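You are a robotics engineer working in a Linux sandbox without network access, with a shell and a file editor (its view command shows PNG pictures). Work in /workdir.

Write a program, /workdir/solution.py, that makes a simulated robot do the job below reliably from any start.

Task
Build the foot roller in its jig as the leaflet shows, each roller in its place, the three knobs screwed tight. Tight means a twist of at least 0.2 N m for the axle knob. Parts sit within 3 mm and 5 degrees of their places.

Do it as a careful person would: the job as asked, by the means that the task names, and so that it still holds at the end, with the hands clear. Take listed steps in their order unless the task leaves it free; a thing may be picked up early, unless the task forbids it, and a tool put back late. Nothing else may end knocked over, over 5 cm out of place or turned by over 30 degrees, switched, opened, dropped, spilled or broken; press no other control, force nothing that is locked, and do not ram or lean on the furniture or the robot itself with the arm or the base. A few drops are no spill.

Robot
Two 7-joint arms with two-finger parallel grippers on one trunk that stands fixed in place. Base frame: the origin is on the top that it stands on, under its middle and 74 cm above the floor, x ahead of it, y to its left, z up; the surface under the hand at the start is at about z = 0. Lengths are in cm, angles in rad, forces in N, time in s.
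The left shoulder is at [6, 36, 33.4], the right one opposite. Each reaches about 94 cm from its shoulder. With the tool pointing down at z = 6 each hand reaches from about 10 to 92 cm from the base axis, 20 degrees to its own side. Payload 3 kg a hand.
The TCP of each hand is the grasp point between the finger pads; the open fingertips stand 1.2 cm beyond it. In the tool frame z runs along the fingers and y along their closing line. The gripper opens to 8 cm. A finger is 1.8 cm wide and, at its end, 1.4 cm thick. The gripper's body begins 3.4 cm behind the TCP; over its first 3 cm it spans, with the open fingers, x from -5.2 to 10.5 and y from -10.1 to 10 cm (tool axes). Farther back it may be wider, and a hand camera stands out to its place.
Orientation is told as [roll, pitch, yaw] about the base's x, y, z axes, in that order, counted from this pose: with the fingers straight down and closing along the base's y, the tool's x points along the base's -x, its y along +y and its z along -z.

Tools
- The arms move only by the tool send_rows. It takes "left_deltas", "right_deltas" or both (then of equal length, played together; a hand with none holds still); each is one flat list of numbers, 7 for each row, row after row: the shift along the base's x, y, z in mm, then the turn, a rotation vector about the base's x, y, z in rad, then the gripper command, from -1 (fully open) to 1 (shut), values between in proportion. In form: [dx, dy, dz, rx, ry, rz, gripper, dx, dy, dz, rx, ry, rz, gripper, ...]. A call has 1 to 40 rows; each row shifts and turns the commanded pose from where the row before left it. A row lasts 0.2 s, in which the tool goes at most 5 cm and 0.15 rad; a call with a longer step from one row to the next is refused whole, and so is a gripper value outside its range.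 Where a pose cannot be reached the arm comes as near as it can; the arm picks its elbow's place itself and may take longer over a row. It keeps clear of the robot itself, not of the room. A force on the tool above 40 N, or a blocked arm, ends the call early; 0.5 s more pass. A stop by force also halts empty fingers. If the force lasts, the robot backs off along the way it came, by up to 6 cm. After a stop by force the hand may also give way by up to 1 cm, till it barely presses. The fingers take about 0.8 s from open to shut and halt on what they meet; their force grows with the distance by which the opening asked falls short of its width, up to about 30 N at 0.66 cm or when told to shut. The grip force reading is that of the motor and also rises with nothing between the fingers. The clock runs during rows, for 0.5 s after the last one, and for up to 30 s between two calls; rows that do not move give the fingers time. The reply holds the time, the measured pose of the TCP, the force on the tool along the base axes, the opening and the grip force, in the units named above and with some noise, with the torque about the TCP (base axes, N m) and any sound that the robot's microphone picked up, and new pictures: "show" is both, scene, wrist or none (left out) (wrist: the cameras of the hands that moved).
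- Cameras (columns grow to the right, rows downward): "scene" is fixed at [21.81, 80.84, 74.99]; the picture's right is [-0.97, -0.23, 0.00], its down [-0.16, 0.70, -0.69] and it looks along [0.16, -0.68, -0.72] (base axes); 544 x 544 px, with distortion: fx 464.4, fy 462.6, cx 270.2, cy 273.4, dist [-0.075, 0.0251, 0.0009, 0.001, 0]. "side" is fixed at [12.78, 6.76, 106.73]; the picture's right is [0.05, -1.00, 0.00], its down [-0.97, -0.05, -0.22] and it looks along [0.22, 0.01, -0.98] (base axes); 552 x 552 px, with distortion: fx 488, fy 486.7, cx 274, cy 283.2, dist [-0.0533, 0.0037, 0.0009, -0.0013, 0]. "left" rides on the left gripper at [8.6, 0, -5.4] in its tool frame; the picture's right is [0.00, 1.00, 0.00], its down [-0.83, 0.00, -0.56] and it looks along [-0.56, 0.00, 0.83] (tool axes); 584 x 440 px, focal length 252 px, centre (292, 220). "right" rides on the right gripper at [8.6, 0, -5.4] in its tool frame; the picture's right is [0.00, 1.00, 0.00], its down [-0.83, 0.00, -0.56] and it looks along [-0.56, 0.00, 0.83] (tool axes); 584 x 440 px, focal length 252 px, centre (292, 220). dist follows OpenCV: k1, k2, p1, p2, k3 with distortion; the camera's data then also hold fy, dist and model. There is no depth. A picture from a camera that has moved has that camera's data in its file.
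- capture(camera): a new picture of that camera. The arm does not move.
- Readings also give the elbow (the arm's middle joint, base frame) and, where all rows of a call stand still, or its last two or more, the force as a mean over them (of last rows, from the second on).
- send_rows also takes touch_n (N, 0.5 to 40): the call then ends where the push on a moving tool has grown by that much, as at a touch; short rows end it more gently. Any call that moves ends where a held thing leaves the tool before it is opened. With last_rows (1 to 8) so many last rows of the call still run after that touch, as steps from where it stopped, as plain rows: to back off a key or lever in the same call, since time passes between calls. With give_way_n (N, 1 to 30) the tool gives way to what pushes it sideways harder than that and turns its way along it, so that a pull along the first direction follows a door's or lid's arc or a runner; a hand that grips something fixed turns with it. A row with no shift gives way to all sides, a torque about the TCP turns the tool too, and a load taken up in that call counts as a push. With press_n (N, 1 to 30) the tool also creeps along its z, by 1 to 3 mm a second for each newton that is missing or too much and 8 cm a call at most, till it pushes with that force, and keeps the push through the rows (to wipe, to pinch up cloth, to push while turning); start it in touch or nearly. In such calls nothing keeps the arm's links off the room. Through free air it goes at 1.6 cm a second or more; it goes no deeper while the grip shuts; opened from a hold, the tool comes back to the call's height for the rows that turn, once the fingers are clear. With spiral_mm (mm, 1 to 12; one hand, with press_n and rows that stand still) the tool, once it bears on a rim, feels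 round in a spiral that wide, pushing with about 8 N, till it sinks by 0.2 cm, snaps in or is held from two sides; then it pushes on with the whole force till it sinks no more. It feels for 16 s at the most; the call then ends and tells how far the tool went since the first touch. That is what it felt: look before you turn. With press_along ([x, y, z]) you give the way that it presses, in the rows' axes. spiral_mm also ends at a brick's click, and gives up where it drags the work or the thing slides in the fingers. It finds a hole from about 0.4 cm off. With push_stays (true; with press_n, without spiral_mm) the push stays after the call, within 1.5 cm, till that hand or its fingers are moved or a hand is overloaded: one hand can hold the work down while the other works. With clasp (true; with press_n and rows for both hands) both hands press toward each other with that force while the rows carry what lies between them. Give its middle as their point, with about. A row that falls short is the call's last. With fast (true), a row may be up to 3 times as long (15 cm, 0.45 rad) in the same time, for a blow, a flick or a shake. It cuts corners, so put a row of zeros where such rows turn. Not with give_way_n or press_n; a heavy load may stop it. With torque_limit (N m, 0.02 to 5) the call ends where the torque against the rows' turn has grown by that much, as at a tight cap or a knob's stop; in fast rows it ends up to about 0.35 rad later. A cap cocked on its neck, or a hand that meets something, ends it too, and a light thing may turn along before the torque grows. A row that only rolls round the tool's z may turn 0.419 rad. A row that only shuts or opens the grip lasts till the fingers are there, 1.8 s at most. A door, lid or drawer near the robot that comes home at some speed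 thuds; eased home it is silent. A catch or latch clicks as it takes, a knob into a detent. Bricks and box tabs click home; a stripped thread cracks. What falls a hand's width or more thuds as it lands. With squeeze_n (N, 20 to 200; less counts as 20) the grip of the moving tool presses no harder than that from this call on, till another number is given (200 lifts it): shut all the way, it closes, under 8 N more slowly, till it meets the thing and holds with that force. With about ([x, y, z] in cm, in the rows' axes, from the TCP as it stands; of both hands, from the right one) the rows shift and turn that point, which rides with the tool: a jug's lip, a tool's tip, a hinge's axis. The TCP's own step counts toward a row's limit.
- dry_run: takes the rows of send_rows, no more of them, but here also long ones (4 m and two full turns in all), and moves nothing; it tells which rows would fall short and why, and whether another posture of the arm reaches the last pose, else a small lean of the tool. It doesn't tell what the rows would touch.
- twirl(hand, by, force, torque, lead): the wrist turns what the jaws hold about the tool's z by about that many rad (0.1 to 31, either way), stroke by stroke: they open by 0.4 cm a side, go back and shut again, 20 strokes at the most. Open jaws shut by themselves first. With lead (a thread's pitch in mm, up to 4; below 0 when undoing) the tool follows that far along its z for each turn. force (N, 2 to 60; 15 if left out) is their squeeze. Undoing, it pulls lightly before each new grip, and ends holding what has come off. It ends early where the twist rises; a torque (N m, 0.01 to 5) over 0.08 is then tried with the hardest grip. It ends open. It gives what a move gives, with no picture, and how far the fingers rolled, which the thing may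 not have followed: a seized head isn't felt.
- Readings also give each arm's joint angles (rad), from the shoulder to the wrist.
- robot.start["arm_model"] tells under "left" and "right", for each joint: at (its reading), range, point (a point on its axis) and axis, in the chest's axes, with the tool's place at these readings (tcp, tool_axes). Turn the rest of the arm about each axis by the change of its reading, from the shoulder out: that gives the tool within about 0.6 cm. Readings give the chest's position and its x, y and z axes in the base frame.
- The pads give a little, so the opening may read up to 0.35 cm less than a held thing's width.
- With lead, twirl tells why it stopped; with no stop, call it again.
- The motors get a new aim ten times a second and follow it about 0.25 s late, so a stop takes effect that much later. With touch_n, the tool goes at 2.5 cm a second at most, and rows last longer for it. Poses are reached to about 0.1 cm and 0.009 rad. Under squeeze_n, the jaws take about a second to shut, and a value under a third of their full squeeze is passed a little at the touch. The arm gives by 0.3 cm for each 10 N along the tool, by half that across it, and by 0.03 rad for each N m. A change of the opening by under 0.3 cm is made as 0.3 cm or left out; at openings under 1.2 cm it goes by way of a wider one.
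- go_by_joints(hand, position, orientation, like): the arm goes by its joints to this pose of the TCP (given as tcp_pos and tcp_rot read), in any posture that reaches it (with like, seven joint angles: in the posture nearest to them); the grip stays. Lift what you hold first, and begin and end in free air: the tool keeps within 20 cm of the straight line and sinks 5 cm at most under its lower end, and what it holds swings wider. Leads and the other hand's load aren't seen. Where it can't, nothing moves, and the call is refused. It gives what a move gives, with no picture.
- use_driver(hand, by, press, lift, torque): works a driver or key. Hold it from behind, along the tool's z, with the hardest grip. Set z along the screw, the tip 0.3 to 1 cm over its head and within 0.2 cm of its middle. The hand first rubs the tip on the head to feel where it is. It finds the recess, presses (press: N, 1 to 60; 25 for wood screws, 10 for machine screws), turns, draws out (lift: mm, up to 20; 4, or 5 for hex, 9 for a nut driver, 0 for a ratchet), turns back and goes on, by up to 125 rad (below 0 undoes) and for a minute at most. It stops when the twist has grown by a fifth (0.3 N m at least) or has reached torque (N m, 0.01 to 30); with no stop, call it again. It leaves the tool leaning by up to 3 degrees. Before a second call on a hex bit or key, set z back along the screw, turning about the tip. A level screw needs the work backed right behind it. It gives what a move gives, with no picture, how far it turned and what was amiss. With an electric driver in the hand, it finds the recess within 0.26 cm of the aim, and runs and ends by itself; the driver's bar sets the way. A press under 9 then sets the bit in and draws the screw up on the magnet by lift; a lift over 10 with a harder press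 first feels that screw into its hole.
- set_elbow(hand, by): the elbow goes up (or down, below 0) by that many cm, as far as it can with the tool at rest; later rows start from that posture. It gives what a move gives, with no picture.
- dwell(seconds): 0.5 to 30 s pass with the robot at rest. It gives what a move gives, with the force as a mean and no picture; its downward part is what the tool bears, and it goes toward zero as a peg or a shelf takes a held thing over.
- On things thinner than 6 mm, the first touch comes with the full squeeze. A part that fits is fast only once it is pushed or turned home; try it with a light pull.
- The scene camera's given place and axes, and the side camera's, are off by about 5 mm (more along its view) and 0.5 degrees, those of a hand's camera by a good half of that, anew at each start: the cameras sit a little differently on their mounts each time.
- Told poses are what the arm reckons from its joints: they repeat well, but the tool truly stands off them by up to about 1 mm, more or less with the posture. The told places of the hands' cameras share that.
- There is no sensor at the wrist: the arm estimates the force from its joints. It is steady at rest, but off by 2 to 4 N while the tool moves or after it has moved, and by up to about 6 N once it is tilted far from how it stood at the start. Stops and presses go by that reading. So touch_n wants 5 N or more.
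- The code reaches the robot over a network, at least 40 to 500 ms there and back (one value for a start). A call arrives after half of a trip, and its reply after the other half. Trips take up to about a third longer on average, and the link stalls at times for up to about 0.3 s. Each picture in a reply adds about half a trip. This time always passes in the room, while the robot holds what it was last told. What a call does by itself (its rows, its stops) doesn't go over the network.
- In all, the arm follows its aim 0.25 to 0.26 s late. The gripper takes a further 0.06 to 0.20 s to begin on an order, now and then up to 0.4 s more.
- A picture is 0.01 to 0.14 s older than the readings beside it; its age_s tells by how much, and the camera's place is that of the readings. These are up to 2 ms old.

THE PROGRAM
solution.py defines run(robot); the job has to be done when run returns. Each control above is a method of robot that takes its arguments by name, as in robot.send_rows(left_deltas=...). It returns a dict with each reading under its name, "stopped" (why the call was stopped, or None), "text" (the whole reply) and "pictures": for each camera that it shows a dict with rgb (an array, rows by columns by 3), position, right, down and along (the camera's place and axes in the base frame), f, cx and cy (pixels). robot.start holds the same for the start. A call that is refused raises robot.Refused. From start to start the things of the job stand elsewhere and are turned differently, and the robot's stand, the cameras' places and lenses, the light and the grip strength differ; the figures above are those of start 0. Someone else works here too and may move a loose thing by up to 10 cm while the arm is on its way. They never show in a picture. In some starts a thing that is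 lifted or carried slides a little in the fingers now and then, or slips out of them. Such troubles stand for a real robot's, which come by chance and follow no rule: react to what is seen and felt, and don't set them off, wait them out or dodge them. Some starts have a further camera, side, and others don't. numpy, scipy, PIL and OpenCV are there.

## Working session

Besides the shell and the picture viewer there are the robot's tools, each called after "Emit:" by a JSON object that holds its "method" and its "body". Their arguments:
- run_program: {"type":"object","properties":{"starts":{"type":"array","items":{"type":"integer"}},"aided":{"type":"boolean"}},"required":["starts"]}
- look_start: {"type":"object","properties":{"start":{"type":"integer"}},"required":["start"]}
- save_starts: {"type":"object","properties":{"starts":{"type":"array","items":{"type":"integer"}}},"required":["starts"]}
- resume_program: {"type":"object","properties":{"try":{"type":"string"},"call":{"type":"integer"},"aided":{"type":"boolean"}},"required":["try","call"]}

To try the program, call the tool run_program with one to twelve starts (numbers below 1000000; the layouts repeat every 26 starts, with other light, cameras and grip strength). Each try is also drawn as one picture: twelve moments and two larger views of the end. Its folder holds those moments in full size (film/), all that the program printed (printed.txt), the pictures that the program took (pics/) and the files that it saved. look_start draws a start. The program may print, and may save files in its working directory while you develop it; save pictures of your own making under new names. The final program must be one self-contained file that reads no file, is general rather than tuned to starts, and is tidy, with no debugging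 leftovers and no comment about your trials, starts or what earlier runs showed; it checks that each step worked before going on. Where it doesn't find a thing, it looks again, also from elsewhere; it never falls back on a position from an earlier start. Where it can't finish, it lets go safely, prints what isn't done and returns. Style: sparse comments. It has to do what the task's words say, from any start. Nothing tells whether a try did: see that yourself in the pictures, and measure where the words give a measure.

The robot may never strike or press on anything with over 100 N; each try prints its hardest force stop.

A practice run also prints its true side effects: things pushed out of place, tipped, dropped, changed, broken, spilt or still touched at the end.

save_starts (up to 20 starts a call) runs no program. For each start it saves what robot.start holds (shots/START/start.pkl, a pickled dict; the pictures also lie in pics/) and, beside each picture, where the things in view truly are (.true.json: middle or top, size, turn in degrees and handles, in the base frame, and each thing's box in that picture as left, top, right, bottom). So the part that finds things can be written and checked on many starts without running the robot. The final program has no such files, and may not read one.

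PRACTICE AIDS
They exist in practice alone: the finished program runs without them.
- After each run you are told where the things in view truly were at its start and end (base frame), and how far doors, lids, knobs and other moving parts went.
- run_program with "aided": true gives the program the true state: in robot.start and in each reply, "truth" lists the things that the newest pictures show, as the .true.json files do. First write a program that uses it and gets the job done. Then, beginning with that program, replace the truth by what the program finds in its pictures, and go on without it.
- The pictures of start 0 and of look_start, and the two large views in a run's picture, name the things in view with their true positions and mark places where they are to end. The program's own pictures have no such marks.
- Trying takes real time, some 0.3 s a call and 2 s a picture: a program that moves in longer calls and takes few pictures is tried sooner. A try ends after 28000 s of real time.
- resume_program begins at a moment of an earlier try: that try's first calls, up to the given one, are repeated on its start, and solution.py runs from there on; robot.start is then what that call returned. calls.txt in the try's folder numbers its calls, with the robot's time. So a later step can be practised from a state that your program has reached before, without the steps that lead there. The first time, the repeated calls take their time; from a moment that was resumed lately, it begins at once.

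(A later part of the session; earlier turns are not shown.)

```bash
cd /workdir && cat src/e_view.py src/f_find.py src/f_scene.py
```

```text
CAMERA_PLACE = np.array([8.6, 0.0, -5.4])
CAMERA_AXES = np.array([[0.0, 1.0, 0.0], [-0.828, 0.0, -0.561], [-0.561, 0.0, 0.828]]).T


class View:
    """A picture with its camera. Colours are log ratios, counted from those of the blue table."""

    def __init__(self, picture, mount=np.zeros(6)):
        self.told_place = np.array(picture["position"], float)
        axes = np.transpose([picture[key] for key in ("right", "down", "along")])
        self.told_axes = Rotation.from_matrix(axes).as_matrix()
        self.focal = np.array([picture["f"], picture.get("fy", picture["f"])])
        self.centre = np.array([picture["cx"], picture["cy"]]) - 0.5
        self.lens = np.array(picture.get("dist", np.zeros(5)))
        self.remount(mount)

        self.rgb = np.asarray(picture["rgb"], np.float32)
        self.size = np.array(self.rgb.shape[1::-1])
        red, green, blue = np.log(cv2.GaussianBlur(self.rgb, (0, 0), 0.8) + 10).transpose(2, 0, 1)
        tones = np.dstack([blue - red, green - (red + blue) / 2, (red + green + blue) / 3])
        lit = tones[..., 2] > np.percentile(tones[..., 2], 75) - 1.0
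        table = lit & (np.abs(tones[..., 0] - np.percentile(tones[lit, 0], 97)) < 0.12) & (tones[..., 1] < 0.2)
        self.tones = tones - np.median(tones[table], axis=0)
        blue, green, light = self.tones.transpose(2, 0, 1)
        grey = (blue > -0.5) & (blue < -0.13) & (np.abs(green) < 0.12)
        wood = (blue < -0.49) & (green > -0.035) & (green < 0.18)
        self.colours = {name: mask.astype(np.float32) for name, mask in {
            "table": (blue > -0.13) & (np.abs(green) < 0.14) & (light > -0.85),
            "jig": grey & (light > -0.2), "knob": grey & (light < -0.2), "studded": green > 0.18,
            "ridged": (blue < -0.49) & (green <= -0.035), "fluted": wood, "wood": wood,
            "board": wood & (blue < -0.57)}.items()}
        self.coolness = self.rgb[..., 2] - self.rgb[..., 0]
        self.darkness = -self.rgb[..., :2].mean(2)
        self.open = np.ones_like(self.coolness)

    def remount(self, mount):
        """Corrects the told camera pose by a shift and a turn in the camera's own axes."""
        self.place = self.told_place + self.told_axes @ mount[:3]
        self.axes = self.told_axes @ turn(mount[3:])

    def project(self, points):
        local = (np.asarray(points, float) - self.place) @ self.axes
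        flat = local[..., :2] / np.maximum(local[..., 2:], 1e-3)
        if self.lens.any():
            flat = np.clip(flat, -1.2, 1.2)
            x, y, square = flat[..., 0], flat[..., 1], (flat ** 2).sum(-1)
            k1, k2, p1, p2, k3 = self.lens
            gain = 1 + square * (k1 + square * (k2 + square * k3))
            flat = np.stack([x * gain + 2 * p1 * x * y + p2 * (square + 2 * x * x),
                             y * gain + 2 * p2 * x * y + p1 * (square + 2 * y * y)], -1)
        return np.clip(self.centre + self.focal * flat, -1e4, 1e4)

    def inside(self, pixels, border=2):
        return ((pixels >= border) & (pixels < self.size - 1 - border)).all(-1)

    def steepness(self, points):
        rays = self.place - points
        return rays[..., 2] / np.linalg.norm(rays, axis=-1)

    def pixel_size(self, point):
        return np.linalg.norm(self.place - point) / self.focal[0]

    def blur(self, point):
        return self.pixel_size(point) / self.steepness(point)

    def cover(self, balls=np.zeros((0, 4)), solids=()):
        """Marks what the robot and other tall things hide."""
        hidden = np.zeros(self.rgb.shape[:2], np.uint8)
        depths = (balls[:, :3] - self.place) @ self.axes[:, 2]
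        for pixel, depth, radius in zip(self.project(balls[:, :3]), depths, balls[:, 3]):
            if depth > radius + 1 and np.abs(pixel).max() < 1500:
                cv2.circle(hidden, tuple(int(v) for v in pixel), int(self.focal[0] * (radius + 0.5) / depth), 1, -1)
        for points in solids:
            ahead = points[(points - self.place) @ self.axes[:, 2] > 2]
            if len(ahead) > 2:
                cv2.fillConvexPoly(hidden, cv2.convexHull(self.project(ahead).astype(np.int32)), 1)
        self.open[hidden > 0] = 0

    def shows(self, points, border=2):
        pixels = self.project(points)
        return self.inside(pixels, border) & (sample(self.open, pixels) > 0.5)

    def share(self, colour, points):
        """How much of the given points has that colour."""
        return sample(self.colours[colour], self.project(points)).mean()


def sample(image, pixels, method=cv2.INTER_LINEAR):
    grid = np.ascontiguousarray(pixels.reshape(len(pixels) if pixels.ndim > 1 else 1, -1, 2), np.float32)
    values = cv2.remap(image, grid, None, method, borderMode=cv2.BORDER_REPLICATE)
    return values.reshape(pixels.shape[:-1] + image.shape[2:])


CELL = 0.4
GROUND = np.stack(np.meshgrid(np.arange(-16, 100, CELL), np.arange(-104, 104, CELL), 0.0, indexing="ij"), -1)[:, :, 0]


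def box(length, width, height):
    return np.array([[x * length / 2, y * width / 2, z] for z in (0, height) for x in (-1, 1) for y in (-1, 1)])


def rings(*profile, count=24):
    angles = np.arange(count) * 2 * np.pi / count
    return np.vstack([np.c_[r * np.cos(angles), r * np.sin(angles), np.full(count, z)] for r, z in profile])


SOLIDS = {"jig": box(*JIG), "knob": rings((1.32, 0), (1.32, 1.1), (1.08, 1.47), (0.5, 1.62)),
          "leaflet": np.array([[x * LEAFLET[0] / 2, y, z] for x in (-1, 1) for y, z in
                               ((0, 0), (LEAFLET[1] / 2, LEAFLET[2] / 2), LEAFLET[1:], (LEAFLET[1] - 3, 0))]),
          **{kind: box(17.51, 5.17, 1.52) for kind in BOARDS},
          **{kind: rings((1.75, 0), (2.16, 0.35), (2.16, 3.25), (1.75, 3.6)) for kind in ROLLERS}}


def find_edges(view, points, reach, colour=None, by_light=False):
    """Follows the outline of a convex solid and seeks its edge in the picture, up to reach cm aside.

    Gives, for each spot on the outline: its weights on the points, the outward normal, the edge's pixel,
    and whether an edge was found. Without a colour, the edge is that between the table and anything else.
    """
    corners = view.project(points)
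    order = cv2.convexHull(corners.astype(np.float32), returnPoints=False)[:, 0]
    sides = corners[np.roll(order, -1)] - corners[order]
    lengths = np.linalg.norm(sides, axis=1) + 1e-9
    run = np.linspace(0, lengths.sum(), int(np.clip(lengths.sum() / 3, 24, 240)), endpoint=False)
    side = np.searchsorted(np.cumsum(lengths), run, "right")
    part = ((run - (np.cumsum(lengths) - lengths)[side]) / lengths[side])[:, None]
    weights = np.eye(len(points))[order[side]] * (1 - part) + np.eye(len(points))[np.roll(order, -1)[side]] * part
    spots, along = view.project(weights @ points), sides[side] / lengths[side, None]
    normals = along[:, ::-1] * [1, -1]

    span = np.ceil(max(reach / view.pixel_size(points.mean(0)), 2.0)) + 1
    steps = np.arange(-span, span + 0.01, 0.25)
    lines = spots[:, None] + normals[:, None] * steps[:, None]
    image = view.darkness if by_light else view.coolness
    profile = sum(sample(image, lines + k * along[:, None], cv2.INTER_CUBIC) for k in (-1, 0, 1)) / 3
    own = view.colours[colour] if colour else 1 - view.colours["table"]
    inner, outer = (sample(own, lines[:, 4:-4] + k * normals[:, None]) for k in (-2.5, 3.5))
    slope = profile[:, 8:] - profile[:, :-8]
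    rated = np.where((inner > 0.5) & (outer < 0.5), slope, 0)
    peak, rows = rated[:, 1:-1].argmax(1) + 1, np.arange(len(spots))
    before, top, after = (slope[rows, peak + k] for k in (-1, 0, 1))
    offsets = steps[peak + 4] + 0.125 * np.clip((before - after) / np.minimum(before - 2 * top + after, -1e-6), -1, 1)
    edges = spots + normals * offsets[:, None]
    found = (rated[rows, peak] > 3) & (top >= before) & (top >= after)
    return weights, normals, edges, found & view.inside(edges, 4) & (sample(view.open, edges) > 0.5)


def fit_outline(views, model, guess, doubt, reaches, colour=None, by_light=False):
    """Adjusts the values that model turns into a solid until its outline lies on the pictures' edges.

    Doubt is how far each value may stray. Gives the values and the share of the outline that bears them out.
    """
    values, doubt, support = np.array(guess, float), np.array(doubt), 0.0
    for reach in reaches:
        points = model(values)
        seen = [(view, *find_edges(view, points, reach, colour, by_light)) for view in views]
        if sum(found.sum() for *_, found in seen) < 10:
            return values, 0.0
        pixel = np.mean([view.pixel_size(points.mean(0)) for view in views])

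        def misses(trial):
            solid = model(trial)
            return np.concatenate([((view.project(weights[found] @ solid) - edges[found]) * normals[found]).sum(1)
                                   for view, weights, normals, edges, found in seen])

        for scale in np.array([3, 1.5, 1, 1]) * max(0.4, 0.25 * reach / pixel):
            miss = misses(values)
            jac = np.array([(misses(values + step) - miss) * 1e3 for step in np.diag(doubt) / 1e3])
            weighted = jac * 0.2 / (1 + (miss / scale) ** 2)
            values = values - doubt * np.linalg.solve(weighted @ jac.T + np.eye(len(values)),
                                                      weighted @ miss + (values - guess) / doubt)
        support = (np.abs(misses(values)) < max(1.3, 0.25 / pixel)).sum() / sum(len(found) for *_, found in seen)
    return values, support


def fit_thing(views, thing, reaches=(1.0, 0.5), colour=None):
    """A copy of the thing, moved on its level to where the pictures show it, and the support for that."""
    def placed(values):
        return Thing(thing.kind, [*values[:2], thing.place[2]], values[2], thing.lean)

    doubt = 3.0, 3.0, 1e-6 if thing.kind in ROUND and not thing.lies else 0.3
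    values, support = fit_outline(views, lambda v: placed(v).world(SOLIDS[thing.kind]),
                                  [*thing.place[:2], thing.yaw], doubt, reaches, colour)
    return placed(values), support


def fit_mount(views, jig):
    """How a hand's camera really sits and where the jig is, from views of its top face; and the support."""
    face = box(*JIG[:2], JIG[2] - 0.1)[4:]

    def model(values):
        for view in views:
            view.remount(values[:6])
        return Thing("jig", [*values[6:8], 0], values[8]).world(face)

    jig = fit_thing(views[:2], jig, (2.0, 1.0))[0]
    values, support = fit_outline(views, model, [0] * 6 + [*jig.place[:2], jig.yaw],
                                  [0.25, 0.25, 0.4] + [0.005] * 3 + [5, 5, 1], (1.5, 0.8, 0.4, 0.3), by_light=True)
    return values[:6], Thing("jig", [*values[6:8], 0], values[8]), support


def find_hole(view, centre, axes, radius, reach):
    """The middle of a dark round hole in the plane through centre, and how much darker than its rim it is."""
    step = radius / 12
    ticks = np.arange(-round(reach / step) - 24, round(reach / step) + 25) * step
    grid = centre + np.stack(np.meshgrid(ticks, ticks, 0.0, indexing="ij"), -1)[:, :, 0] @ axes.T
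    light = np.log(10 - sample(view.darkness, view.project(grid)))
    disc, inner, outer = (patch(1, 0, 0, 0, rounding=size, size=22) for size in (12, 13, 21))
    rim = outer & ~inner
    rows, columns = np.indices(rim.shape) - 22
    sides = [average(light, rim & half) for half in (rows > 6, rows < -6, columns > 6, columns < -6)]
    darker = (np.min(sides, axis=0) - average(light, disc))[24:-24, 24:-24]
    scores = (np.mean(sides, axis=0) - average(light, disc))[24:-24, 24:-24] + 0.3 * darker
    cell = np.unravel_index(scores.argmax(), scores.shape)
    return grid[24:-24, 24:-24][cell], darker[cell]


def fit_round(view, guess, reaches=(1.0, 0.5)):
    """A roller or a knob in the pose that suits the picture best, and the support for that.

    A hole on top shows a roller to stand upright and a knob to be upside down; a knob's dome has none.
    The guessed pose is favoured, the more the less the view can tell.
    """
    knob, pixel, options = guess.kind == "knob", view.pixel_size(guess.place), []
    vague = knob and pixel > (0.125 if view.steepness(guess.place) > 0.85 else 0.085)
    favour = 0.3 if vague else max(0.02, 2 * pixel - 0.23)
    lying = [(guess.yaw + k * np.pi / 6, np.pi / 2) for k in range(12 if knob else 6)]
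    for yaw, lean in [(0.0, 0.0)] + [(0.0, np.pi)] * knob + lying:
        thing, support = fit_thing([view], Thing(guess.kind, guess.place, yaw, lean), reaches)
        points = thing.world(SOLIDS[thing.kind])
        weights, normals, edges, found = find_edges(view, points, 0.4)
        misses = ((view.project(weights @ points) - edges) * normals).sum(1)
        score = (found * np.exp(-(misses / max(0.8, 0.08 / pixel)) ** 2)).mean()
        if lean == np.pi * knob:
            top = thing.place + UP * (thing.outline[3] - 0.1)
            contrast = find_hole(view, top, np.eye(3), 0.3 if knob else BORE_R, 0.35)[1]
            if contrast > 0.8:
                return thing, support
            score += 0.6 * (contrast - 0.45)
        elif knob and lean and (thing.middle - view.place) @ thing.axes[:, 2] > 0.4 * pixel * view.focal[0]:
            score += 0.3 * (find_hole(view, thing.world([0, 0, 0]), thing.axes, 0.3, 0.3)[1] - 0.3)
        options.append((score + favour * thing.is_near(guess, 5.0, 0.12), thing, support))
    return max(options, key=lambda option: option[0])[1:]


def patch(step, yaw, length, width, centre=(0, 0), rounding=0.0, size=14):
    """A mask of a turned rectangle with round corners; its rows run along x, its columns along y."""
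    ticks = np.arange(-round(size / step), round(size / step) + 1) * step
    points = np.stack(np.meshgrid(ticks, ticks, indexing="ij"), -1) @ turn(UP * yaw)[:2, :2] - centre
    return outside(np.abs(points[..., 0]) - length / 2, np.abs(points[..., 1]) - width / 2) <= rounding


def average(image, mask):
    return cv2.filter2D(image, -1, mask.astype(np.float32) / mask.sum(), borderType=cv2.BORDER_CONSTANT)


def peaks(scores, least, apart):
    """Cells of the local bests, the best first."""
    scores, cells = scores.copy(), []
    while scores.max() > least and len(cells) < 8:
        row, column = np.unravel_index(scores.argmax(), scores.shape)
        cells.append((row, column))
        cv2.circle(scores, (int(column), int(row)), int(apart), -1.0, -1)
    return cells


def ends_there(view, thing):
    """Whether both ends of a board or of the jig are in sight, and where they should be."""
    colour, half = "jig" if thing.kind == "jig" else "wood", OUTLINES[thing.kind][0]
    for end in (-1, 1):
        within, beyond = (thing.world([[end * (half + out), y, 0.8] for y in np.linspace(-1.8, 1.8, 5)])
                          for out in (-1, 1.8))
        if view.shows(beyond).mean() < 0.5 or view.share(colour, within) < 0.35 or view.share(colour, beyond) > 0.65:
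            return False
    return True


def has_axles(view, board):
    """Whether thin rods stand out from their background where a board's axles would be; None if that is hidden."""
    rods = board.world([[x, 0, z] for x in (-PITCH, 0, PITCH) for z in np.arange(3.5, 12.6)])
    rods = rods[view.shows(rods, 8)]
    if len(rods) < 6:
        return None
    aside = np.cross(view.place - rods, board.axes[:, 2])
    aside /= np.linalg.norm(aside, axis=1, keepdims=True)
    tones = sample(view.tones, view.project(rods[:, None] + aside[:, None] * np.c_[[-1.0, 1.0, -0.25, 0, 0.25]]))
    contrast = np.linalg.norm(tones[:, 2:, None] - tones[:, None, :2], axis=3).min(2).max(1)
    return bool(np.median(contrast) > 0.155)


def find_toppled(view, ground, votes):
    """What may be an axle board on its edge, the likeliest first: a strip of wood with three rods at one side."""
    yaws = np.arange(30) * np.pi / 30
    scores = np.array([average(votes, patch(CELL, yaw, 16.5, 1.2)) + average(votes, patch(CELL, yaw, 16.5, 7)) / 4
                       - average(votes, patch(CELL, yaw, 26, 3) & ~patch(CELL, yaw, 23, 4)) / 2 for yaw in yaws])
    options = []
    for cell in peaks(scores.max(0), 0.7, 4.5 / CELL):
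        ray = view.place - ground[cell]
        place = (ground[cell] + ray * (BOARD[1] / 2 - ground[cell][2]) / ray[2]) * [1, 1, 0]
        for yaw in yaws[scores[(..., *cell)].argmax()] + np.array([0, np.pi]):
            thing, support = fit_thing([view], Thing("axle board", place, yaw, TOPPLED), (2.0, 1.0, 0.5))
            if support > 0.6 and has_axles(view, thing):
                options.append((support, thing))
    return [thing for _, thing in sorted(options, key=lambda option: -option[0])]


def find_things(view, known, with_jig, with_toppled):
    """The parts that a picture shows on the table; those that are known are expected to lie as before."""
    step, ground = CELL, GROUND + 1.2 * UP
    valid = view.shows(ground) & (view.steepness(ground) > 0.5)
    if valid.sum() < 500:
        return []
    column, row, columns, rows = cv2.boundingRect(valid.astype(np.uint8))
    ground, valid = (grid[row:row + rows, column:column + columns] for grid in (ground, valid))
    pixels = view.project(ground)
    maps = {name: sample(mask, pixels) * valid for name, mask in view.colours.items()}

    guesses, yaws = [], np.arange(30) * np.pi / 30
    for kind, colour, (length, width, _) in [("side board", "wood", BOARD)] + [("jig", "jig", JIG)] * with_jig:
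        scores, votes = [], maps[colour] - maps["table"]
        for yaw in yaws:
            inner = patch(step, yaw, length, width)
            band = patch(step, yaw, length + 3, width + 3) & ~inner
            scores.append(average(votes, inner) - average(votes, band) / 2)
        scores = np.array(scores)
        guesses += [Thing(kind, ground[cell] * [1, 1, 0], yaws[scores[(..., *cell)].argmax()])
                    for cell in peaks(scores.max(0), 0.72, 4.5 / step)]
    for kind in ROUND:
        radius = OUTLINES[kind][2]
        inner = patch(step, 0, 0, 0, rounding=radius, size=4.4)
        band = patch(step, 0, 0, 0, rounding=radius + 1.6, size=4.4) & ~inner
        spill = average(maps[kind], band)
        scores = (average(maps[kind], inner) + (average(maps["table"], band) - spill) / 2) * (spill < 0.36)
        guesses += [Thing(kind, ground[cell] * [1, 1, 0]) for cell in peaks(scores, 0.72, 1.7 * radius / step)]

    things = []
    for guess in guesses:
        if any(thing.covers(guess.place, 1.0) for thing in things):
            continue
        for old in known:
            if old.kind == guess.kind and old.covers(guess.place, 0.7):
                guess = Thing(old.kind, guess.place, old.yaw, old.lean)
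        thing, support = fit_round(view, guess) if guess.kind in ROUND else fit_thing([view], guess)
        if support < 0.5 or np.linalg.norm(thing.place - guess.place) > 2.5:
            continue
        if not (view.shows(thing.world(SOLIDS[thing.kind])).mean() > 0.9 if thing.kind in ROUND
                else ends_there(view, thing)):
            continue
        if thing.kind in BOARDS:
            axles = has_axles(view, thing)
            if axles is None:
                continue
            thing.kind = "axle board" if axles else "side board"
        things.append(thing)
    if with_toppled and all(thing.kind != "axle board" for thing in things):
        for board in find_toppled(view, ground, maps["wood"] - maps["table"])[:1]:
            things = [board, *(thing for thing in things if thing.kind in ROUND or not board.covers(thing.place, 3))]
    for thing in things:
        thing.blur = view.blur(thing.place)
    return things


def find_leaflet(views, table):
    """The leaning sheet: its lower edge has table in front and at both ends, and none behind."""
    seen, width, best = table[::2, ::2].astype(np.float32), LEAFLET[0], (0.0, None)
    for yaw in np.radians(np.arange(-170, -9, 2.5)):
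        behind, front, left, right = (average(seen, patch(2 * CELL, yaw, *size, centre, size=26)) for size, centre in (
            ((width - 4, 6), (0, 4)), ((width, 2), (0, -1.5)),
            ((3, 4), (-width / 2 - 2, 0.5)), ((3, 4), (width / 2 + 2, 0.5))))
        scores = (2 * front + left + right) / 4 - 2 * behind
        cell = np.unravel_index(scores.argmax(), scores.shape)
        if scores[cell] > best[0]:
            best = scores[cell], Thing("leaflet", GROUND[::2, ::2][cell], yaw)
    if best[0] < 0.7:
        return None
    return fit_thing(views, best[1], (3.0, 1.5, 0.8))[0]


WALL_NORMALS = np.array([heading(angle)[:2] for angle in np.radians(np.arange(-100, 100.1, 2.5))])


class Scene(Room):
    """The room as the pictures so far show it. A wall may stand wherever the table has not been seen to go on."""

    def __init__(self):
        super().__init__()
        self.table = np.zeros(GROUND.shape[:2], bool)
        self.walls = np.c_[WALL_NORMALS, np.zeros(len(WALL_NORMALS))]
        self.jig = None
        self.board_seen = False

    def widen(self, balls):
        self.walls[:, 2] = np.maximum(self.walls[:, 2], (balls[:, :2] @ WALL_NORMALS.T + balls[:, 3:]).max(0))

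    def loose(self, *kinds):
        return [thing for thing in self.things if thing.kind in kinds and not thing.built]

    def screens(self, with_build):
        """Solids that hide what lies behind them."""
        prisms = MAST_FOOT + [row for thing in self.things if thing.built and with_build for row in thing.prisms()]
        solids = [box(2 * (length + rounding), 2 * (width + rounding), top) @ turn(UP * yaw).T + [x, y, 0]
                  for x, y, yaw, length, width, rounding, top in prisms]
        return solids + ([self.leaflet.world(SOLIDS["leaflet"])] if self.leaflet else [])

    def chart(self, view):
        clean = cv2.morphologyEx(view.colours["table"].astype(np.uint8), cv2.MORPH_OPEN, np.ones((3, 3), np.uint8))
        _, labels, stats, _ = cv2.connectedComponentsWithStats(clean)
        large = (clean > 0) & (stats[labels, cv2.CC_STAT_AREA] > 1500)
        seen = view.shows(GROUND) & (view.steepness(GROUND) > 0.42)
        seen &= sample(large.astype(np.float32), view.project(GROUND)) > 0.9
        self.table |= seen
        points = GROUND[cv2.erode(seen.astype(np.uint8), np.ones((3, 3), np.uint8)) > 0][::5]
        if len(points):
            doubt = 0.018 * np.linalg.norm(points - view.place, axis=1) / view.steepness(points)
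            self.widen(np.c_[points, 2.8 - doubt])

    def update(self, view):
        """Takes in what a picture shows. Things are sought only once the leaflet's drawings can be left out."""
        self.chart(view)
        if not self.leaflet:
            return
        for thing in self.loose(*BOARDS, *ROUND):
            core = thing.world(0.5 * SOLIDS[thing.kind] + UP * OUTLINES[thing.kind][3] / 4)
            if view.shows(core).all() and view.steepness(thing.place) > 0.5 and view.share("table", core) > 0.7:
                self.things.remove(thing)
        lost = self.board_seen and all(thing.kind != "axle board" or thing.lean for thing in self.things)
        for thing in find_things(view, self.loose(*ROUND), self.jig is None, lost):
            self.board_seen |= thing.kind == "axle board"
            if thing.kind == "jig":
                thing.built, self.jig = True, thing
            elif any(other.covers(thing.place, 0.5) for other in self.things
                     if other.built or (other.kind in BOARDS and thing.kind in ROUND)):
                continue
            olds = [old for old in self.loose(*BOARDS, *ROUND)
                    if old.covers(thing.place, 1.0) or thing.covers(old.place, 1.0) or old.kind == thing.kind in BOARDS]
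            same = [old for old in olds
                    if np.linalg.norm(old.place - thing.place) < 1.5 and old.blur < 0.8 * thing.blur]
            self.things = [old for old in self.things if old not in olds] + (same[:1] or [thing])
```

```bash
cd /workdir && cat src/g_hand.py; cat dev.py; cat sm.sh; cat lg.sh
```

```text
# How each part is taken: the TCP's height over its foot, the opening, and the widths that mean it is held.
Grip = namedtuple("Grip", "height opening least most")
GRIPS = {"axle board": Grip(12.4, 3.5, 0.55, 1.3), "side board": Grip(1.45, 6.5, 4.8, 5.45),
         "knob": Grip(1.5, 4.5, 2.15, 3.0), **{kind: Grip(2.7, 5.9, 3.8, 4.7) for kind in ROLLERS}}

# The tilts at which the hand still clears the table when it sets a part down.
TILT_RANGE = {"axle board": (-1.2, 1.35), "knob": (-0.64, 0.95), **dict.fromkeys(ROLLERS, (-0.66, 1.0))}


class Hold(namedtuple("Hold", "thing place axes")):
    """A part in the fingers, with its foot's place and its axes in the tool's frame."""

    @classmethod
    def of(cls, thing, place, axes):
        """The hold that a tool at this pose gets; the fingers draw the part into their middle."""
        own = axes.T @ thing.axes
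        return cls(thing, (thing.middle - place) @ axes * [1, 0, 1] - own[:, 2] * OUTLINES[thing.kind][3] / 2, own)

    def solid(self):
        return self.place + SOLIDS[self.thing.kind] @ self.axes.T

    def depth(self, axes):
        """How far the part reaches below the TCP of a tool with these axes."""
        return -(self.solid() @ axes[2]).min()

    def balls(self):
        hull = self.thing.balls()
        return np.c_[self.place + hull[:, :3] @ self.axes.T, hull[:, 3]]

    def tool_pose(self, place, yaw):
        """Where the tool has to be for the part to stand upright at a place."""
        axes = turn(UP * yaw) @ self.axes.T
        return place - axes @ self.place, axes

    def release(self):
        """The tool's tilt that sets the part down most nearly upright: its cost, the tilt, and the part's lean then."""
        x, y, z = self.axes[:, 2]
        upright = np.arctan2(x, -z)
        if not self.thing.lean:
            return 0.0, upright, 0.0
        if abs(y) > 0.7:
            return 1.5, 0.0, np.pi / 2
        quarter = np.pi / 2
        leans = {"axle board": (0.0, TOPPLED, -TOPPLED)}.get(self.thing.kind, (0.0, quarter, -quarter, np.pi))
        options = []
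        for lean in leans:
            ideal = wrap(upright + lean)
            tilt = np.clip(ideal, *TILT_RANGE[self.thing.kind])
            lean = abs(lean) % np.pi if self.thing.kind in ROLLERS else abs(lean)
            strict = lean or self.thing.kind == "axle board"
            options.append((lean / quarter + (40 if strict else 1.5) * (ideal - tilt) ** 2, tilt, lean))
        return min(options)


def fit_hold(view, place, axes, hold):
    """How a board sits in the fingers, by its outline."""
    level = turn([0.0, -hold.release()[1], 0.0])

    def moved(values):
        swing = turn(level @ values[3:])
        return Hold(hold.thing, swing @ hold.place + level @ values[:3], swing @ hold.axes)

    def model(values):
        return place + moved(values).solid() @ axes.T

    doubt = {"axle board": [0.1, 0.02, 0.5, 0.01, 0.05, 0.1],
             "side board": [0.5, 0.02, 0.3, 0.003, 0.05, 0.003]}[hold.thing.kind]
    values, support = fit_outline([view], model, np.zeros(6), doubt, (1.2, 0.6, 0.3), "board")
    return moved(values) if support > 0.3 else hold


class Hand:
    """One arm: its readings, the pose last asked of it, and its moves."""

    def __init__(self, robot, name, room):
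        self.robot, self.name = robot, name
        self.arm = Arm(robot.start, name)
        self.planner = Planner(self.arm, room)
        self.other = self.hold = self.way = self.jig = None
        self.mount = np.zeros(6)
        self.opening = self.width = 8.0
        self.read(robot.start)
        self.aim = self.place, self.axes

    def pair(self, other):
        self.other = other
        self.planner.other_foot = np.vstack([other.arm.hull[other.arm.link == 0], [[*other.arm.shoulder, 6.8]]])

    def read(self, reply):
        self.place = np.array(reply[self.name + "_tcp_pos"])
        self.axes = Rotation.from_euler("xyz", reply[self.name + "_tcp_rot"]).as_matrix() @ DOWN_POSE
        self.q = np.array(reply[self.name + "_joint angles"])
        self.gap = reply[self.name + "_finger_gap"]
        self.moment = np.array(reply[self.name + "_moment"])
        return reply

    def check_hold(self, stopped):
        if not self.hold:
            return
        moved = "left the tool" in (stopped or "")
        if moved:
            self.rows(count=5)
        if self.gap < 0.4:
            lost, self.hold = self.hold, None
            raise Slipped(lost.thing.kind, self.place + self.axes @ lost.place)
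        if moved or abs(self.gap - self.width) > 0.35:
            self.width = self.gap
            raise Trouble(f"the {self.hold.thing.kind} part has shifted in the fingers")

    def held_place(self):
        return self.place + self.axes @ self.hold.place

    def tool_balls(self, loaded=True):
        load = [self.hold.balls()] if self.hold and loaded else []
        return np.vstack([HAND_BALLS, finger_balls(max(self.gap, self.opening)), *load])

    def hull(self, q=None, loaded=True):
        centres, radii, _ = self.arm.balls(self.q if q is None else q, self.tool_balls(loaded))
        return np.c_[centres.reshape(-1, 3), np.tile(radii, len(centres))]

    def order(self):
        return 1 - self.opening / 4

    def rows(self, shift=np.zeros(3), twist=np.zeros(3), count=1, **options):
        row = [*(10 * shift / count), *(twist / count), self.order()]
        return self.read(self.robot.send_rows(**{self.name + "_deltas": [float(v) for v in row] * count}, **options))

    def line(self, place, axes=None, step=3.0, **options):
        """Goes straight to a pose; False if something stopped it on the way."""
        start, axes = self.aim[0], self.aim[1] if axes is None else axes
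        shift, twist = place - start, turn_between(self.aim[1], axes)
        count = int(np.clip(np.ceil(max(np.linalg.norm(shift) / step, np.linalg.norm(twist) / 0.1)), 1, 40))
        stopped = self.rows(shift, twist, count, **options)["stopped"]
        miss = np.linalg.norm(self.place - place)
        if stopped:
            part = np.clip((self.place - start) @ shift / max(shift @ shift, 1e-6), 0, 1)
            self.aim = start + part * shift, turn(part * twist) @ self.aim[1]
        elif miss > 0.2 or np.linalg.norm(turn_between(self.axes, axes)) > 0.03:
            self.aim = self.place, self.axes
        else:
            self.aim = np.array(place), axes
        self.check_hold(stopped)
        return not stopped and miss < 0.6

    def shift(self, by, twist=np.zeros(3), **options):
        return self.line(self.aim[0] + by, turn(twist) @ self.aim[1], **options)

    def touch_down(self, height, step):
        """Lowers the held part's foot to a height, or until it rests on something; gives the height it came to."""
        for force in (6, 9):
            if self.shift(UP * (height - self.held_place()[2]), step=step, touch_n=force):
                break
        return self.held_place()[2]

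    def twirl(self, angle):
        options = {"torque": 0.35, "lead": 1.0} if angle > 0 else {"lead": -1.0}
        reply = self.read(self.robot.twirl(hand=self.name, by=angle, force=15, **options))
        self.aim, self.opening = (self.place, self.axes), self.gap
        return reply

    def grip(self, opening):
        self.opening = opening
        self.rows()
        self.width = self.gap

    def let_go(self):
        hold, self.hold = self.hold, None
        self.grip(GRIPS[hold.thing.kind].opening)

    def enter(self, way):
        """Goes to where a straight way in begins, and makes sure that the robot would go in and out again."""
        self.travel(way.postures[-1], way.postures)
        self.way = way
        rows = [float(v) for sign in (1, -1) for v in [*(sign * (way.place - way.hover)), 0, 0, 0, self.order()] * 10]
        if "would fall short" in self.robot.dry_run(**{self.name + "_deltas": rows})["text"]:
            raise Trouble(f"the {self.name} hand would come too near the robot")

    def leave(self):
        """Goes back out of the straight way that it is on."""
        if self.way:
            _, axes, hover, postures, _ = self.way
            left = (self.aim[0] - hover) @ axes[:, 2]
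            if left > 0.1:
                self.shift(-left * axes[:, 2])
            self.way = None
            if np.linalg.norm(self.place - hover) > 2.0 and not (self.line(hover, axes) or self.hop(postures[-1])):
                raise Trouble(f"the {self.name} hand can't back out")

    def hop(self, q):
        """Goes by the joints to a posture; False if the robot won't."""
        (place,), (axes,) = self.arm.forward(q)
        angles = Rotation.from_matrix(axes @ DOWN_POSE).as_euler("xyz")
        try:
            reply = self.read(self.robot.go_by_joints(hand=self.name, position=place.tolist(),
                                                      orientation=angles.tolist(), like=q.tolist()))
        except self.robot.Refused:
            return False
        arrived = not reply["stopped"] and np.linalg.norm(self.place - place) < 0.6
        self.aim = (place, axes) if arrived else (self.place, self.axes)
        self.check_hold(reply["stopped"])
        if not arrived:
            raise Trouble(f"the {self.name} arm was stopped on its way")
        return True

    def follow(self, goal):
        """Makes a straight joint move; what the robot won't do by its joints is done in short lines."""
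        for _ in range(16):
            if self.hop(goal):
                return
            (place,), (axes,) = self.arm.forward(goal)
            left = np.linalg.norm(place - self.place) / 9 + np.linalg.norm(turn_between(self.axes, axes))
            if left > 2 and self.hop((self.q + goal) / 2):
                continue
            (place,), (axes,) = self.arm.forward(self.q + (goal - self.q) / max(1.0, left))
            if not self.line(place, axes):
                break
            if left <= 1:
                return
        raise Trouble(f"the {self.name} arm can't go on")

    def stages(self, a, b):
        """Splits a joint move until each piece stays near its straight line."""
        way = self.arm.forward(np.linspace(a, b, 9))[0]
        bulge = np.linalg.norm(way - np.linspace(way[0], way[-1], 9), axis=1).max()
        if bulge < 9 and way[:, 2].min() > min(way[0, 2], way[-1, 2]) - 2.5 and np.abs(b - a).max() < 3.0:
            return [b]
        return self.stages(a, (a + b) / 2) + self.stages((a + b) / 2, b)

    def travel(self, goal, then=(), polite=False):
        """Goes to a posture through free air. The other arm makes room, also for the postures in then."""
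        self.leave()
        path = None if polite else self.planner.path(self.q, goal, self.tool_balls(), alone=True)
        if path:
            swept = [self.planner.sweep(a, b)[::3] for a, b in zip(path, path[1:])]
            self.other.avoid(self.hull(np.vstack([*swept, goal, *then])))
        self.planner.other = self.other.hull()
        path = self.planner.path(self.q, goal, self.tool_balls())
        if not path or self.planner.other_gap(np.vstack([goal, *then]), self.tool_balls()) < 0.5:
            raise Trouble(f"the {self.name} arm finds no clear way")
        for a, b in zip(path, path[1:]):
            for q in self.stages(a, b):
                self.follow(q)

    def avoid(self, balls):
        """Moves this arm out of the way of the given balls, if it is in it."""
        def gaps(q):
            centres, radii, link = self.arm.balls(q, self.tool_balls())
            lower = ball_gaps(centres[:, link == 1], radii[link == 1], balls)
            return np.minimum(ball_gaps(centres[:, link > 1], radii[link > 1], balls), 3 * lower)

        balls = balls[np.unique(np.round(balls / 2.5), axis=0, return_index=True)[1]]
        now = gaps(self.q)[0]
        if now > 7.5:
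            return
        self.planner.other = self.other.hull()
        nodes, slack = self.planner.free_nodes(self.tool_balls(), self.q[6])
        room = gaps(nodes)
        merit = (np.minimum(room, 9) + 0.2 * np.minimum(room, 20) + 0.5 * np.minimum(slack, 7)
                 - np.linalg.norm((nodes - self.q) * JOINT_WEIGHT, axis=1))
        for k in np.argsort(-merit)[:4]:
            if room[k] > now + 0.7 and self.planner.path(self.q, nodes[k], self.tool_balls()):
                return self.travel(nodes[k], polite=True)




# ---- development logging
import sys,os,time,pickle,functools,traceback
np.set_printoptions(precision=2,suppress=True,linewidth=200)
class Spy:
    def __init__(s,robot):
        s.r=robot;s.start=robot.start;s.Refused=robot.Refused;s.n=0;s.t=0;s.truth=robot.start.get('truth');s.pics=[];s.job=None;s.tag='';s.shares=[];s.calls=[];s.leaf=None
    def __getattr__(s,name):
        f=getattr(s.r,name)
        def call(**k):
            s.n+=1
            try: r=f(**k)
            except s.Refused as e:
                print(f'  #{s.n} REFUSED {name} {str(e)[:40]}',np.array(k.get('position',0)),k.get('hand'));raise
            s.t=r.get('t',s.t)
            if r.get('truth'): s.truth=r['truth']
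            s.calls.append((s.n,name,s.tag,k,{a:b for a,b in r.items() if a not in('pictures','truth')},[h.aim for h in s.job.hands]))
            for t in r.get('truth') or ():
                if 'leaflet' in t['name']:
                    if s.leaf and t['centre']!=s.leaf: print(f'  #{s.n} LEAFLET MOVED',s.leaf,t['centre'])
                    s.leaf=t['centre']
            if name=='go_by_joints' and np.abs(np.array(r[k['hand']+'_joint angles'])-k['like']).max()>0.3: print(f'  #{s.n} POSTURE',np.array(r[k['hand']+'_joint angles']),np.array(k['like']))
            if name=='dry_run':
                if 'short' in r['text']: print(f'  #{s.n} DRY',r['text'][-170:])
                return r
            opts={a:b for a,b in k.items() if a in('touch_n','press_n','spiral_mm','by')}
            if name=='capture':
                h=[h for h in s.job.hands if h.name==k['camera']][0]
                s.pics.append(dict(n=s.n,tag=s.tag,hand=h.name,place=h.place,axes=h.axes,gap=h.gap,mount=h.mount,q=[x.q for x in s.job.hands],gaps=[x.gap for x in s.job.hands],hold=h.hold and (h.hold.thing.kind,h.hold.place,h.hold.axes),truth=r.get('truth'),jig=h.jig and (h.jig.place,h.jig.yaw)))
                if h.hold and r.get('truth'):
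                    c=h.held_place()+(h.axes@h.hold.axes)[:,2]*(7.53 if h.hold.thing.kind=='axle board' else OUTLINES[h.hold.thing.kind][3]/2)
                    t=min(r['truth'],key=lambda t:np.linalg.norm(np.array(t['centre'])-c))
                    print(f"  #{s.n} pic{len(s.pics)} inhand {t['name']} err(tool) {(np.array(t['centre'])-c)@h.axes} tilt {t['tilt']} yaw {t['yaw']} vs {np.degrees(np.arctan2(*(h.axes@h.hold.axes)[1::-1,0])):.1f}")
            elif r.get('stopped') or name=='twirl' or 'spiral_mm' in k:
                h=k.get('hand') or ('left' if 'left_deltas' in k else 'right')
                extra=' '.join(l for l in r['text'].split('\n') if not l.startswith(('left_','right_','t:','chest','truth')))[:260] if name=='twirl' or 'spiral_mm' in k else r['stopped'][:90]
                H=s.job.hands[HANDS.index(h)];foot=np.array(r[h+'_tcp_pos'])+(H.axes@H.hold.place if H.hold else 0)
                print(f"  #{s.n} {name} {opts} {foot} F{r[h+'_ft_force']} gap {r[h+'_finger_gap']} {extra}")
            return r
        return call
def brief(x):
    if isinstance(x,Hand): return x.name
    if isinstance(x,Thing): return f'{x.kind}@{x.place[:2]}'+(f' lean{x.lean:.1f} yaw{x.yaw:.2f}' if x.lean else '')
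    if isinstance(x,Approach): return f'cost{x.cost:.1f} tilt{np.arccos(np.clip(-x.axes[2,2],-1,1)):.2f} yaw{yaw_of(x.axes):.1f}'
    if isinstance(x,Step): return f'{x.kind},{x.axle},{x.height:.1f}'
    if isinstance(x,np.ndarray): return str(x)
    return str(x)[:70]
def traced(name):
    f=getattr(Job,name)
    @functools.wraps(f)
    def g(self,*a,**k):
        R=self.robot;old=R.tag;R.tag=name
        if name not in QUIET: print(f'#{R.n} t{R.t:.0f} cpu{time.process_time():.0f} pic{len(R.pics)} {name}',*map(brief,a))
        try: r=f(self,*a,**k)
        finally: R.tag=old
        if name=='take' and not r: print('  take -> False')
        if name=='calibrate': print('  mount',a[0].mount[:3]*10,np.degrees(a[0].mount[3:]),a[0].jig and (a[0].jig.place,round(np.degrees(a[0].jig.yaw),2)))
        if name=='survey': print('  missing',self.missing(),len(self.scene.things))
        return r
    setattr(Job,name,g)
QUIET=('view_from','make_room','presence','thread_roller','seat_board','screw_knob')
for n_ in ('survey','calibrate','take','set_aside','make_room','fit','recover','view_from','thread_roller','seat_board','screw_knob','stand_up','stop'):
    if hasattr(Job,n_): traced(n_)
_pres=Job.presence
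def _pres2(self,hand,goal):
    for r in _pres(self,hand,goal):
        self.robot.shares.append((goal.kind[:3],round(float(r),2)));yield r
Job.presence=_pres2
_init=Job.__init__
def _init2(self,robot):
    robot.job=self;_init(self,robot)
Job.__init__=_init2
_travel=Hand.travel
def _travel2(self,goal,then=(),polite=False):
    try: return _travel(self,goal,then,polite)
    except Slipped: raise
    except Trouble as e:
        R=self.robot;print(f'  #{R.n} travel failed: {e}',self.q,goal)
        raise
Hand.travel=_travel2
_run=run
def run(robot):
    sys.stdout=open('out.txt','w',1);spy=Spy(robot)
    try: _run(spy)
    except Exception: traceback.print_exc(file=sys.stdout)
    print('END',spy.n,spy.t,'cpu',time.process_time(),'low shares',[x for x in spy.shares if x[1]<0.9])
    pickle.dump(spy.calls,open('calls.pkl','wb'))
    pickle.dump((spy.pics,{k:v for k,v in robot.start.items() if k!='pictures'}),open('log.pkl','wb'))
# summary of a run batch: sh sm.sh 022
for d in /workdir/runs/$1_start*; do s=${d##*start}; echo "== $s: $(grep -c 'take -> False' $d/out.txt) false, $(grep -c REFUSED $d/out.txt) refused, $(grep -c 'send_rows' $d/out.txt) touches, $(grep -c 'is built' $d/out.txt) built, $(grep '^END' $d/out.txt | sed 's/cpu \([0-9]*\)[.0-9]*/cpu \1/')"; grep "Trying again\|Stopped\|Traceback\|Error\|LEAFLET\|DRY" $d/out.txt | sed 's/Trying again: //; s/ part slipped out of the fingers/ SLIP/' | cut -c1-140 | uniq -c | tr -s ' ' | tr '\n' ';'; echo; done | grep -v '^$'
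f=/workdir/runs/$1_start$2/out.txt
echo "== $2"; sed -e 's/stopped in row [0-9]* ([a-z]* hand): the force on the tool changed.*/touch/' -e 's/[a-z]* joints allow a turn about the tool.s z of: \[[^]]*\]//' -e 's/ cpu[0-9]*//' -e 's/ F\[[^]]*\]//' -e 's/send_rows //' $f | cut -c1-${3:-200}
```

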